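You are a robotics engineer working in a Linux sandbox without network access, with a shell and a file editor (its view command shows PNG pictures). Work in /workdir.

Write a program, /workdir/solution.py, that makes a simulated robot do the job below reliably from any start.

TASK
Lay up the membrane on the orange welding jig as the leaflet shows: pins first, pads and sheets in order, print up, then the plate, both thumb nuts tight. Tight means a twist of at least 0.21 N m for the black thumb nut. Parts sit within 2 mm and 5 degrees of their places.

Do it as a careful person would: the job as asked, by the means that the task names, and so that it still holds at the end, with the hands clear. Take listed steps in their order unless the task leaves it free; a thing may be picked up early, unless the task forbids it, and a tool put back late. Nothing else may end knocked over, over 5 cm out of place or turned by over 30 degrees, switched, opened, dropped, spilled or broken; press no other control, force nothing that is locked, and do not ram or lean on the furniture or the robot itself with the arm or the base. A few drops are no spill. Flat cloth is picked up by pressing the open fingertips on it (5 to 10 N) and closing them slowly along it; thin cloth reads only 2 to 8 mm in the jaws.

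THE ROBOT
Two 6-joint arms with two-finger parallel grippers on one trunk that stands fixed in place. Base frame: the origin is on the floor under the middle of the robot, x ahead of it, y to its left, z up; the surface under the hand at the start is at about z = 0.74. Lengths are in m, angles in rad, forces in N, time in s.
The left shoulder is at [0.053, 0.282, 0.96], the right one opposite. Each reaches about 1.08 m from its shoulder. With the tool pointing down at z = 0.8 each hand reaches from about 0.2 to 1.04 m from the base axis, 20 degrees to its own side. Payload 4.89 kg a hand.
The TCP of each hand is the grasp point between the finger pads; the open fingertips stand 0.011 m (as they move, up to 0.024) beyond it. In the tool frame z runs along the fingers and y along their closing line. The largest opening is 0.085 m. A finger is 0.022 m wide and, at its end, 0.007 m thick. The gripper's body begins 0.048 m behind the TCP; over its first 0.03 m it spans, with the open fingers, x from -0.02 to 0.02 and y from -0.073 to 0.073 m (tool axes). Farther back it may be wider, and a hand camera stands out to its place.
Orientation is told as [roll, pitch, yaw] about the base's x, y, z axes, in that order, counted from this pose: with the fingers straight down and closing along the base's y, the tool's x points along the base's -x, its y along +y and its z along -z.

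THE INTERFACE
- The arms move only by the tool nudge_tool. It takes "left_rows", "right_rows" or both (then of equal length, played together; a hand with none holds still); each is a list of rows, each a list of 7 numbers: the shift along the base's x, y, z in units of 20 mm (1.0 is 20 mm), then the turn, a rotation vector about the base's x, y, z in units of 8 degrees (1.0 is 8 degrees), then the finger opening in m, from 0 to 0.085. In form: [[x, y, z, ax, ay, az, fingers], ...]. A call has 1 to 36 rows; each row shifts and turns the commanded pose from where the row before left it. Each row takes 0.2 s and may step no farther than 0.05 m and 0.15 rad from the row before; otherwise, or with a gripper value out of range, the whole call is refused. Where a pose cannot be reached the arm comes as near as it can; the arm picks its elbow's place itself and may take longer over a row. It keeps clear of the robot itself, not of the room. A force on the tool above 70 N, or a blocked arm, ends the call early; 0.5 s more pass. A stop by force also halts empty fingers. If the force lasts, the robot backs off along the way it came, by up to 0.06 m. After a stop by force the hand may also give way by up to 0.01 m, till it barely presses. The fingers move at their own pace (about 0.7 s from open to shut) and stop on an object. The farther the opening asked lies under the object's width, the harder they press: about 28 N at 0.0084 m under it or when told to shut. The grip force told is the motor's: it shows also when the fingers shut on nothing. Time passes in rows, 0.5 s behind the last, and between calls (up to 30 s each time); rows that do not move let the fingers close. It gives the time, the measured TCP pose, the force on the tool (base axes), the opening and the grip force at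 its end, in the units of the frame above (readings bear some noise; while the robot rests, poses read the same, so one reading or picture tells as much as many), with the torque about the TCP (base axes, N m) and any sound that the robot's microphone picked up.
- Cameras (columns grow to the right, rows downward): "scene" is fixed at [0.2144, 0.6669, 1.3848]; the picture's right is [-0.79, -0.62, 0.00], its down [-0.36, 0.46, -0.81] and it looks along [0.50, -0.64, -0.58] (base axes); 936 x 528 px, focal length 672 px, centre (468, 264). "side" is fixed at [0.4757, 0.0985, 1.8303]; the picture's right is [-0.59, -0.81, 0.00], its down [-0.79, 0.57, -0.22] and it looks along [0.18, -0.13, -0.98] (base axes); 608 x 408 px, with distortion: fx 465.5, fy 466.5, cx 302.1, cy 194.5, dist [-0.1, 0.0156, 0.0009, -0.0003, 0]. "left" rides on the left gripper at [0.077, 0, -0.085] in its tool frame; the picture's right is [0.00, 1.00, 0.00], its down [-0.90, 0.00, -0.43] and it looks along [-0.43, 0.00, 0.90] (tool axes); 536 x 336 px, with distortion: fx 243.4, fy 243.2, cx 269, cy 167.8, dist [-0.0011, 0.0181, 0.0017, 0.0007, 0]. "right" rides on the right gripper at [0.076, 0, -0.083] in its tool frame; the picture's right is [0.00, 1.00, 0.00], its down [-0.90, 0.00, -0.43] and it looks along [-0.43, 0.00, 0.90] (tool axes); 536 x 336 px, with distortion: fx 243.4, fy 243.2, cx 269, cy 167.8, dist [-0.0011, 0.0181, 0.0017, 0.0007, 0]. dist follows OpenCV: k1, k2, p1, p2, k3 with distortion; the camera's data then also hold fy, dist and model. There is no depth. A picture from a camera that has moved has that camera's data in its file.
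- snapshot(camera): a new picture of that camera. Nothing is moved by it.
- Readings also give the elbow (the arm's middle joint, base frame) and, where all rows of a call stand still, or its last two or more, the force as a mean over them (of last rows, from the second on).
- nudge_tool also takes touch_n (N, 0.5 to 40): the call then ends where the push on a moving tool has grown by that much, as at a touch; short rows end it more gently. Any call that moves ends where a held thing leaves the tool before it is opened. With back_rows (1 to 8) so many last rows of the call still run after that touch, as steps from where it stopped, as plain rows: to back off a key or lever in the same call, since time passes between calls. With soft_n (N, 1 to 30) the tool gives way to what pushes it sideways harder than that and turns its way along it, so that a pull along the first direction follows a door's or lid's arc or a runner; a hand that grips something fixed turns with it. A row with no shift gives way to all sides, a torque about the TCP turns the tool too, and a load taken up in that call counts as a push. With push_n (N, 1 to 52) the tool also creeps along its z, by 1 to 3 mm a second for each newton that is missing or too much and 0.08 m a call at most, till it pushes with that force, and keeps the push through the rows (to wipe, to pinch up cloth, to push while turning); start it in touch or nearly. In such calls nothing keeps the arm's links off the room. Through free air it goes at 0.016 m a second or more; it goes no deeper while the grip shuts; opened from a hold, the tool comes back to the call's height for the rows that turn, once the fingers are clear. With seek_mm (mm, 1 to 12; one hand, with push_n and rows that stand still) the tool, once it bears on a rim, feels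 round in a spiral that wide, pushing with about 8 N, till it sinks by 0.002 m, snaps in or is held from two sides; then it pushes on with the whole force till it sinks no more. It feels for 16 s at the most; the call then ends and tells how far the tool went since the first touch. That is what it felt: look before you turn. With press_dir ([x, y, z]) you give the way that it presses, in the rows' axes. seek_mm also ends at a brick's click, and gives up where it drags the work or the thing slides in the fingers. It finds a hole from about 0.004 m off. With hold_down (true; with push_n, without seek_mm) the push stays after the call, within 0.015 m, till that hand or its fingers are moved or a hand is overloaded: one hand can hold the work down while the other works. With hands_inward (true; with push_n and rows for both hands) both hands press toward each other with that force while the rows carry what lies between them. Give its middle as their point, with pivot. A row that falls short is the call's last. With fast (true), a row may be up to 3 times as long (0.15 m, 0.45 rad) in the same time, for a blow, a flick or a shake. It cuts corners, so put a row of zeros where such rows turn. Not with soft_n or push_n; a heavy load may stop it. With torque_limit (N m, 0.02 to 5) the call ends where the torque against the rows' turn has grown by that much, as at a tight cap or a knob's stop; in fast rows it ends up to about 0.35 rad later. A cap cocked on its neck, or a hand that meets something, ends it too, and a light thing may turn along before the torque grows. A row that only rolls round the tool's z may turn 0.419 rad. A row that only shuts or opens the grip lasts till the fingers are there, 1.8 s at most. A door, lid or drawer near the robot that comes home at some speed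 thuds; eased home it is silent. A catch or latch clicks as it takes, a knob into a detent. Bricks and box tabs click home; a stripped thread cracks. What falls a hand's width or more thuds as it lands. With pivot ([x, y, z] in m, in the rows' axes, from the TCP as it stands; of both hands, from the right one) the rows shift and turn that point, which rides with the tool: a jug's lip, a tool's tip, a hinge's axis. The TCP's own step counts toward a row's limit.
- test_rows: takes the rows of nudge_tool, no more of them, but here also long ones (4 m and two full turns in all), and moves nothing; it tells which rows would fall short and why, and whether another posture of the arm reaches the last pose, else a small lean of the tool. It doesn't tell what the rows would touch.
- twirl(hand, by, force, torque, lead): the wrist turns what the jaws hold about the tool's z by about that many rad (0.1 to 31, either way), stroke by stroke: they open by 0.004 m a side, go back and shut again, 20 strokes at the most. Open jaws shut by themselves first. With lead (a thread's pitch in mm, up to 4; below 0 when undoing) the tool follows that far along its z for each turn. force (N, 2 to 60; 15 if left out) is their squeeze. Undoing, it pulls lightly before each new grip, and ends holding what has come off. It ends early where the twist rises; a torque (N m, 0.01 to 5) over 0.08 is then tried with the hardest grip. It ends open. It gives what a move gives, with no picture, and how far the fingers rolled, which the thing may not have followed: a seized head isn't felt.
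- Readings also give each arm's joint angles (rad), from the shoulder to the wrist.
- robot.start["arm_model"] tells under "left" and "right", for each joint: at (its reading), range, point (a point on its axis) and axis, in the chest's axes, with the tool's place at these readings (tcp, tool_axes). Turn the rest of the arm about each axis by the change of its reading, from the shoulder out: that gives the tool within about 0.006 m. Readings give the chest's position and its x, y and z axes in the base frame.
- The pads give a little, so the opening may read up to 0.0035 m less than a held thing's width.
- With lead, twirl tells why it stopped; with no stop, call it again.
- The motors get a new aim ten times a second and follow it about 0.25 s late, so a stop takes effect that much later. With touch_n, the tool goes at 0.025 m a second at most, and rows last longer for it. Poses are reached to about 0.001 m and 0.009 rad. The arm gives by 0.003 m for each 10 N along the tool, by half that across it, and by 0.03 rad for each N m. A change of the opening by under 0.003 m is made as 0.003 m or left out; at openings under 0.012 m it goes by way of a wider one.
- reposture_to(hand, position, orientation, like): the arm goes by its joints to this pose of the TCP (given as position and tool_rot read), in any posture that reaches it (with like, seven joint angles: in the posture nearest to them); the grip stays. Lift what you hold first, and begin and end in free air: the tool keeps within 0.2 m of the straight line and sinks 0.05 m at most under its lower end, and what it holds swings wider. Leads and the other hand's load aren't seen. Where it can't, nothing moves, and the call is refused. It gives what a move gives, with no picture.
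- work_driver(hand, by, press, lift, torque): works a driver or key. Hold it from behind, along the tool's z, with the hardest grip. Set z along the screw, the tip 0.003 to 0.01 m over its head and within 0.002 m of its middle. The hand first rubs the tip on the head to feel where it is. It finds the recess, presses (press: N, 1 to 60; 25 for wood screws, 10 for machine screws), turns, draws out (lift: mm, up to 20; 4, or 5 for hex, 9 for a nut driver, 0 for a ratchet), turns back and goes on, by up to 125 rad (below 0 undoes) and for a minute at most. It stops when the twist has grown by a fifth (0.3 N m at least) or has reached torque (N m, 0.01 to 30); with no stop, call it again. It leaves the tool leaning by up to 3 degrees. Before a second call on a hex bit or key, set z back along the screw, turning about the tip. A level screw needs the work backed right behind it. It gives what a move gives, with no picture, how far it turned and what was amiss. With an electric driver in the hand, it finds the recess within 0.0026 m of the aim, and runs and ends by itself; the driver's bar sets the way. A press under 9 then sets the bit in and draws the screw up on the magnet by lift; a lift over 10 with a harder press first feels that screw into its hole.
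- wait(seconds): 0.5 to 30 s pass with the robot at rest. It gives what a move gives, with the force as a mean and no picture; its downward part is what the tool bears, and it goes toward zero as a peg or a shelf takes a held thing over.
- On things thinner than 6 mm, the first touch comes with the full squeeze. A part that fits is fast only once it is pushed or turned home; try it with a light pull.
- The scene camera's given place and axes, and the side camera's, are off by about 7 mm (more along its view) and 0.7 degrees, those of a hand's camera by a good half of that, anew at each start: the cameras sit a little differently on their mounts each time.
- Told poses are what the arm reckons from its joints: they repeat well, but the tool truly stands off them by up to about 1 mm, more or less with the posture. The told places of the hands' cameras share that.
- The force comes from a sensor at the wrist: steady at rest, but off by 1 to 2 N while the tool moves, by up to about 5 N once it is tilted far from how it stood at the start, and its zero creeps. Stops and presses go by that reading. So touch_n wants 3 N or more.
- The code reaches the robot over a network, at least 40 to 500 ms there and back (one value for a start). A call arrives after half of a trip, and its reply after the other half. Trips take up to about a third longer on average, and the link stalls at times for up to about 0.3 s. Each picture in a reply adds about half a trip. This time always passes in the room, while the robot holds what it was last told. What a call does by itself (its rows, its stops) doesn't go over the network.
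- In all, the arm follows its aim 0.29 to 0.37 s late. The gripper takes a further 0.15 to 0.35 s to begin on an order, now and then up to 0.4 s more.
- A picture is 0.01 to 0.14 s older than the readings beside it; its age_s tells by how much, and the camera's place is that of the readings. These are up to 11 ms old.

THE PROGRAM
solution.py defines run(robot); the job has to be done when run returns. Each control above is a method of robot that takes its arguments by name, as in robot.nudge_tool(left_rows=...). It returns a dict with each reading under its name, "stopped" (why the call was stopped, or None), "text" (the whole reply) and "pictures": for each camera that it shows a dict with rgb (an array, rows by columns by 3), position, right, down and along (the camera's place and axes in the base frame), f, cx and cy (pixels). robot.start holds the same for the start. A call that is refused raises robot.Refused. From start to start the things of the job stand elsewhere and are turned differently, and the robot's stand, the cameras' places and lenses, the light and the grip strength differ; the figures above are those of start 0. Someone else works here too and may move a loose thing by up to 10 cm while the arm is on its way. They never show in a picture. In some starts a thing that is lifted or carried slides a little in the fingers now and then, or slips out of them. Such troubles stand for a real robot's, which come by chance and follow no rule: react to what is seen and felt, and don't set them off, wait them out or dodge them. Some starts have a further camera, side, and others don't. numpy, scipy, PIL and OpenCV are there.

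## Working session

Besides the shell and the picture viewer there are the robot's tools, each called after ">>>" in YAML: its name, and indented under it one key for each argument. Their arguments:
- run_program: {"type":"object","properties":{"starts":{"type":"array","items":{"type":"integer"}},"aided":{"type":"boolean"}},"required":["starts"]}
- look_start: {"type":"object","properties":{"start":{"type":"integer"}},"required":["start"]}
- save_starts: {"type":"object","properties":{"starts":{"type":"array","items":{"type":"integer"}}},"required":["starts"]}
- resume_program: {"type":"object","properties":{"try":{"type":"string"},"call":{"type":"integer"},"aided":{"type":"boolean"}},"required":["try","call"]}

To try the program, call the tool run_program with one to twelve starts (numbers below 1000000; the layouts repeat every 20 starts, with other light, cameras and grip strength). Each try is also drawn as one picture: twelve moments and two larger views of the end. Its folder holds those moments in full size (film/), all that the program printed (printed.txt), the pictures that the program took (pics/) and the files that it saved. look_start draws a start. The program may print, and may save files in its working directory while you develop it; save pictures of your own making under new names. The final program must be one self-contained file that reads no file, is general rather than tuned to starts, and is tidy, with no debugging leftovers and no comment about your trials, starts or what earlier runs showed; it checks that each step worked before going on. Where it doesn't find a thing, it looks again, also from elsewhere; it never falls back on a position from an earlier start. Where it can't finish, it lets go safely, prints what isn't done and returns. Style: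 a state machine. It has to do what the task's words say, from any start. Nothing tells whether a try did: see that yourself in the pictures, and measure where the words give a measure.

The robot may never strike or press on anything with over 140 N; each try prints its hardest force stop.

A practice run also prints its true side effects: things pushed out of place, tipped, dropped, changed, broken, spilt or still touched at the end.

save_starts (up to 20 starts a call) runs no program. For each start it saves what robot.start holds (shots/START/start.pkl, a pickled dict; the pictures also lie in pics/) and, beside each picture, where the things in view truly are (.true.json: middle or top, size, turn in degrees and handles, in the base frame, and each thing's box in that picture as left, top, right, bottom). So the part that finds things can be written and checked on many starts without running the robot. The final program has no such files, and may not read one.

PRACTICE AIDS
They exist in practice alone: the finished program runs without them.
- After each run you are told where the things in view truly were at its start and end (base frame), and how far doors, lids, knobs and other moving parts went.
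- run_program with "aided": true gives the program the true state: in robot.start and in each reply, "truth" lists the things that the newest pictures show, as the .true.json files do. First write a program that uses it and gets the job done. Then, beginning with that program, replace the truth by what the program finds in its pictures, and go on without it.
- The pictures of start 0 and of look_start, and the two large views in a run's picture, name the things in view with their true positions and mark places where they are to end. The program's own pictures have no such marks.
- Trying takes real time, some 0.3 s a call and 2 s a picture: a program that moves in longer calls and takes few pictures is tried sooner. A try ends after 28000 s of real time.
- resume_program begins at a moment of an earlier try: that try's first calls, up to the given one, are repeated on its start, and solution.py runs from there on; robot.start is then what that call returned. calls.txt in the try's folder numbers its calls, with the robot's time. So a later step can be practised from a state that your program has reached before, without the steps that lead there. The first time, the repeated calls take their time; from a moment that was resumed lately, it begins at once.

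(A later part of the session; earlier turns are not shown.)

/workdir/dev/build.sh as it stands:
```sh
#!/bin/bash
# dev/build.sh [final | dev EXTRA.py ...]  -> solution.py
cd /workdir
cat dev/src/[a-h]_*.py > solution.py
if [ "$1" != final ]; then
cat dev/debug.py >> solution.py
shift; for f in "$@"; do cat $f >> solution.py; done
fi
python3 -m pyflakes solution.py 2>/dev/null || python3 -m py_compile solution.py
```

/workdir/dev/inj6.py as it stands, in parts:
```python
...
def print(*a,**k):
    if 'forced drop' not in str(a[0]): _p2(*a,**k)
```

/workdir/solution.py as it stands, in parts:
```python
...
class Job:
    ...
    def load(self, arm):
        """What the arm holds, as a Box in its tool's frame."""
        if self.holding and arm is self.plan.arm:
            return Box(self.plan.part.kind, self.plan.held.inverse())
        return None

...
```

```bash
cd /workdir && cp dev/solution_046.py solution.py && cp solution.py /tmp/s.py && dev/build.sh final >/dev/null 2>&1; cmp solution.py /tmp/s.py && echo same; tail -3 solution.py; grep -nE "truth|open\(|imwrite|np\.(save|load)|pickle" solution.py; for s in 251 252 253; do ls runs/046_start$s/pics/*.png | wc -l; done
tmp/py - <<'E'
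import glob,json,numpy as np,cv2
# for 251-253: hand pictures taken behind the jig late in the job (near the plate)
rows=[]
for s,J,P in ((251,(0.62,-0.033),(0.819,-0.046)),(252,(0.62,0.017),(0.8,0.025)),(253,(0.67,0.117),(0.85,0.093))):
    d=f'/workdir/runs/046_start{s}'
    files=sorted(glob.glob(d+'/pics/*_left.json')+glob.glob(d+'/pics/*_right.json'),key=lambda f:int(f.split('/')[-1].split('_')[0]))
    print(s)
    for f in files[-48:]:
        c=json.load(open(f)); R=np.array([c['right'],c['down'],c['along']]); tcp=np.array(c['position'])+0.1097*R[2]+0.0327*R[1]
        print(f.split('/')[-1][:-5],np.round(tcp,2).tolist(),end='; ')
    print()
E
```

```text
same

def run(robot):
    Job(robot).run()
120
146
123
251
261_right [0.62, -0.07, 0.82]; 263_right [0.62, -0.07, 0.8]; 268_right [0.62, -0.07, 0.86]; 274_left [0.63, 0.25, 0.86]; 276_left [0.56, 0.29, 0.86]; 278_left [0.6, 0.3, 0.86]; 285_left [0.6, 0.3, 0.82]; 287_left [0.62, 0.25, 0.82]; 289_left [0.62, 0.0, 0.84]; 292_left [0.62, 0.0, 0.82]; 295_left [0.62, 0.0, 0.8]; 299_left [0.62, 0.0, 0.86]; 305_right [0.65, -0.31, 0.86]; 307_right [0.72, -0.35, 0.86]; 309_right [0.68, -0.36, 0.86]; 316_right [0.68, -0.36, 0.82]; 318_right [0.62, -0.32, 0.82]; 320_right [0.62, -0.06, 0.84]; 322_right [0.62, -0.06, 0.82]; 324_right [0.62, -0.06, 0.82]; 328_right [0.62, -0.07, 0.82]; 331_right [0.62, -0.07, 0.8]; 338_right [0.79, 0.0, 0.84]; 340_right [0.86, -0.04, 0.84]; 342_right [0.82, -0.05, 0.84]; 349_right [0.87, 0.02, 0.89]; 351_right [0.79, -0.0, 0.89]; 353_right [0.7, -0.02, 0.89]; 355_right [0.72, -0.12, 0.89]; 357_right [0.81, -0.1, 0.89]; 359_right [0.9, -0.08, 0.89]; 362_left [0.85, -0.04, 0.84]; 364_left [0.79, -0.0, 0.84]; 366_left [0.83, 0.01, 0.84]; 374_left [0.62, -0.03, 0.85]; 377_left [0.62, -0.03, 0.83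]; 379_left [0.62, -0.03, 0.8]; 383_left [0.62, 0.0, 0.87]; 390_right [0.76, 0.12, 0.84]; 392_right [0.78, 0.04, 0.84]; 394_right [0.74, 0.07, 0.84]; 401_right [0.62, 0.07, 0.84]; 405_right [0.62, 0.07, 0.83]; 419_right [0.86, -0.2, 0.84]; 422_right [0.9, -0.27, 0.84]; 424_right [0.86, -0.26, 0.84]; 431_right [0.62, -0.14, 0.85]; 433_right [0.62, -0.14, 0.83]; 
252
372_left [0.62, 0.05, 0.84]; 374_left [0.62, 0.05, 0.82]; 376_left [0.62, 0.05, 0.8]; 380_left [0.62, 0.05, 0.86]; 387_right [0.65, -0.26, 0.86]; 389_right [0.72, -0.3, 0.86]; 391_right [0.68, -0.31, 0.86]; 401_right [0.68, -0.31, 0.82]; 403_right [0.62, -0.27, 0.82]; 405_right [0.62, -0.02, 0.84]; 407_right [0.62, -0.02, 0.82]; 410_right [0.62, -0.02, 0.8]; 418_left [0.82, -0.03, 0.84]; 420_left [0.76, 0.02, 0.84]; 422_left [0.8, 0.02, 0.84]; 428_left [0.86, 0.09, 0.89]; 431_left [0.77, 0.07, 0.89]; 433_left [0.68, 0.05, 0.89]; 435_left [0.7, -0.05, 0.89]; 437_left [0.79, -0.03, 0.89]; 439_left [0.88, -0.01, 0.89]; 442_right [0.79, 0.02, 0.84]; 444_right [0.86, -0.03, 0.84]; 446_right [0.81, -0.04, 0.84]; 454_right [0.62, 0.02, 0.85]; 456_right [0.62, 0.02, 0.83]; 458_right [0.62, 0.02, 0.8]; 462_right [0.62, -0.02, 0.87]; 467_right [0.51, 0.2, 0.84]; 469_right [0.52, 0.12, 0.84]; 471_right [0.49, 0.15, 0.84]; 479_right [0.62, 0.12, 0.84]; 482_right [0.62, 0.13, 0.83]; 496_right [0.89, -0.22, 0.84]; 498_right [0.88, -0.3, 0.84]; 500_right [0.86, -0.26, 0.84]; 511_right [0.91, -0.19, 0.89]; 513_right [0.83, -0.22, 0.89]; 515_right [0.74, -0.24, 0.89]; 517_right [0.76, -0.34, 0.89]; 519_right [0.85, -0.31, 0.89]; 521_right [0.94, -0.29, 0.89]; 523_right [0.89, -0.21, 0.84]; 525_right [0.89, -0.29, 0.84]; 527_right [0.86, -0.26, 0.84]; 534_right [0.62, -0.09, 0.85]; 538_right [0.62, -0.09, 0.83]; 540_right [0.62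, -0.09, 0.83]; 
253
294_right [0.67, 0.09, 0.82]; 301_right [0.67, 0.09, 0.8]; 305_right [0.67, 0.08, 0.86]; 312_left [0.68, 0.4, 0.86]; 314_left [0.61, 0.44, 0.86]; 316_left [0.65, 0.45, 0.86]; 322_left [0.65, 0.45, 0.82]; 324_left [0.67, 0.4, 0.82]; 327_left [0.67, 0.15, 0.84]; 329_left [0.67, 0.15, 0.82]; 331_left [0.67, 0.15, 0.8]; 335_left [0.67, 0.15, 0.86]; 340_left [0.76, 0.4, 0.86]; 343_left [0.69, 0.44, 0.86]; 345_left [0.73, 0.45, 0.86]; 351_left [0.73, 0.45, 0.82]; 353_left [0.67, 0.4, 0.82]; 355_left [0.67, 0.15, 0.84]; 358_left [0.67, 0.15, 0.82]; 361_left [0.67, 0.15, 0.8]; 368_left [0.88, 0.05, 0.84]; 370_left [0.81, 0.08, 0.84]; 372_left [0.85, 0.1, 0.84]; 378_left [0.91, 0.16, 0.89]; 381_left [0.82, 0.14, 0.89]; 383_left [0.73, 0.12, 0.89]; 385_left [0.75, 0.02, 0.89]; 387_left [0.84, 0.04, 0.89]; 389_left [0.93, 0.06, 0.89]; 391_left [0.86, 0.15, 0.84]; 393_left [0.79, 0.19, 0.84]; 395_left [0.83, 0.2, 0.84]; 404_left [0.67, 0.16, 0.85]; 406_left [0.67, 0.16, 0.83]; 410_left [0.67, 0.16, 0.83]; 412_left [0.67, 0.16, 0.83]; 415_left [0.67, 0.16, 0.8]; 419_left [0.67, 0.15, 0.87]; 425_left [0.62, 0.29, 0.84]; 427_left [0.58, 0.22, 0.84]; 429_left [0.57, 0.26, 0.84]; 436_left [0.67, 0.23, 0.84]; 441_left [0.67, 0.23, 0.83]; 457_right [0.58, -0.14, 0.84]; 459_right [0.55, -0.22, 0.84]; 461_right [0.54, -0.18, 0.84]; 468_right [0.67, 0.01, 0.84]; 470_right [0.67, 0.01, 0.83]; 
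```

```bash
cd /workdir && tmp/py - <<'E'
from PIL import Image, ImageDraw
S={251:['342_right','351_right','299_left'],252:['422_left','431_left','380_left'],253:['372_left','381_left','335_left']}
o=Image.new('RGB',(536*3,336*3))
for r,(s,ns) in enumerate(S.items()):
    for c,n in enumerate(ns):
        im=Image.open(f'runs/046_start{s}/pics/{n}.png').convert('RGB'); ImageDraw.Draw(im).text((4,4),f'{s} {n}',fill='yellow'); o.paste(im,(c*536,r*336))
o.save('tmp/v.png')
E
```

```text
(no output)
```

View /workdir/tmp/v.png

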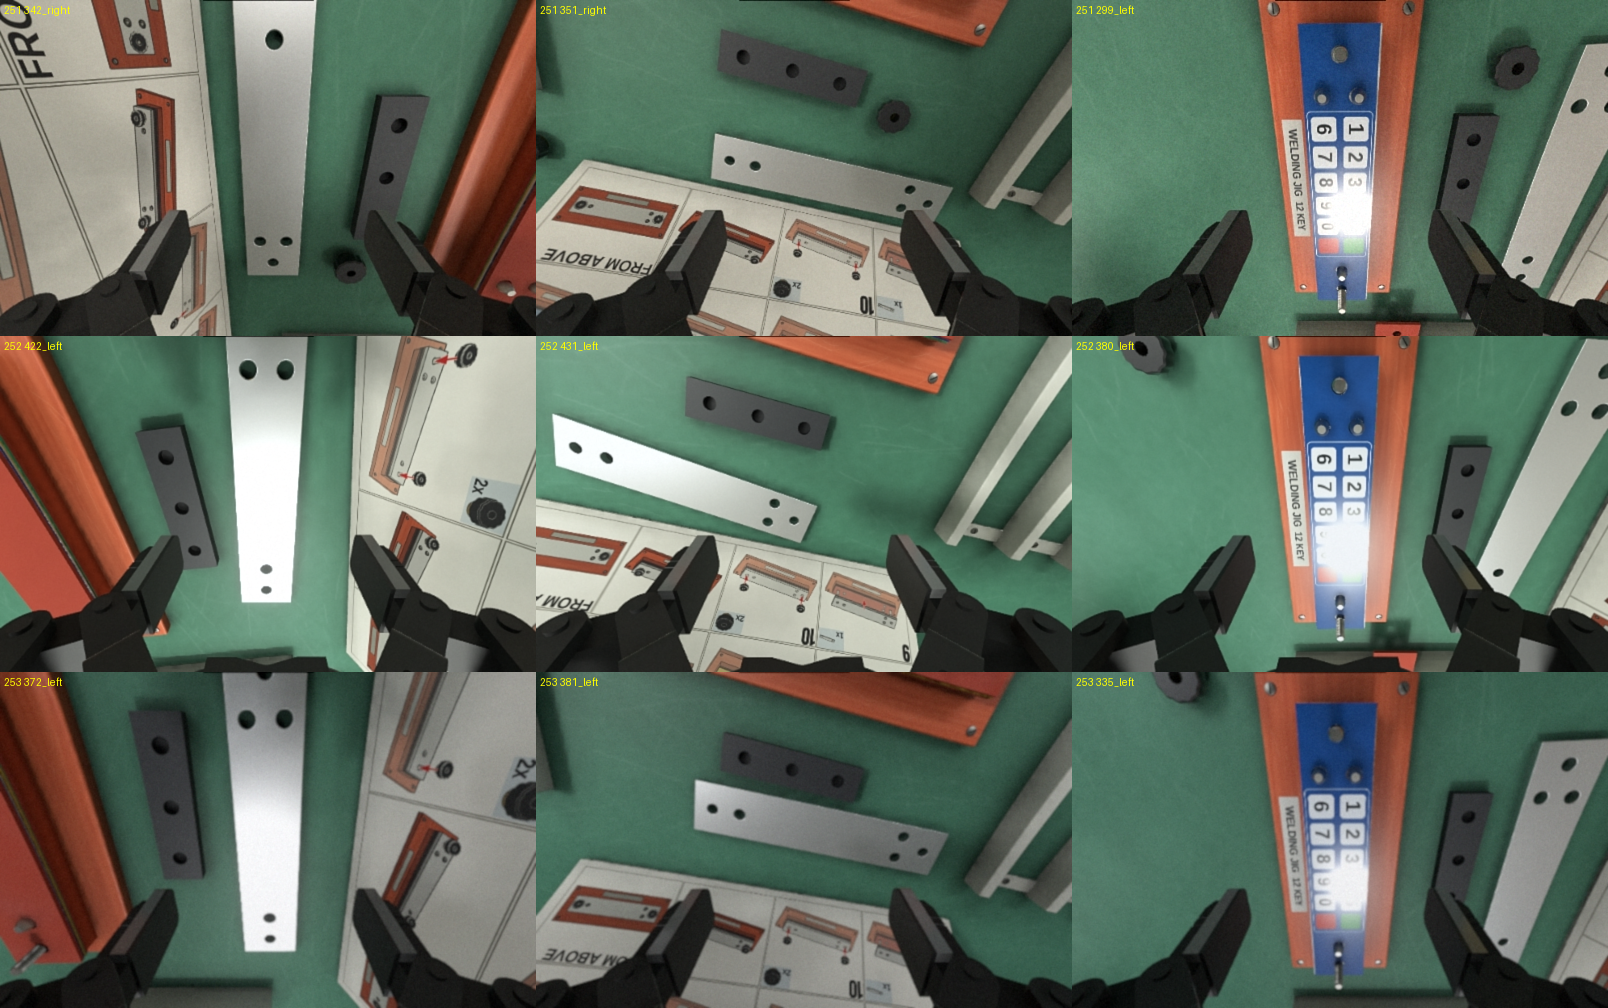

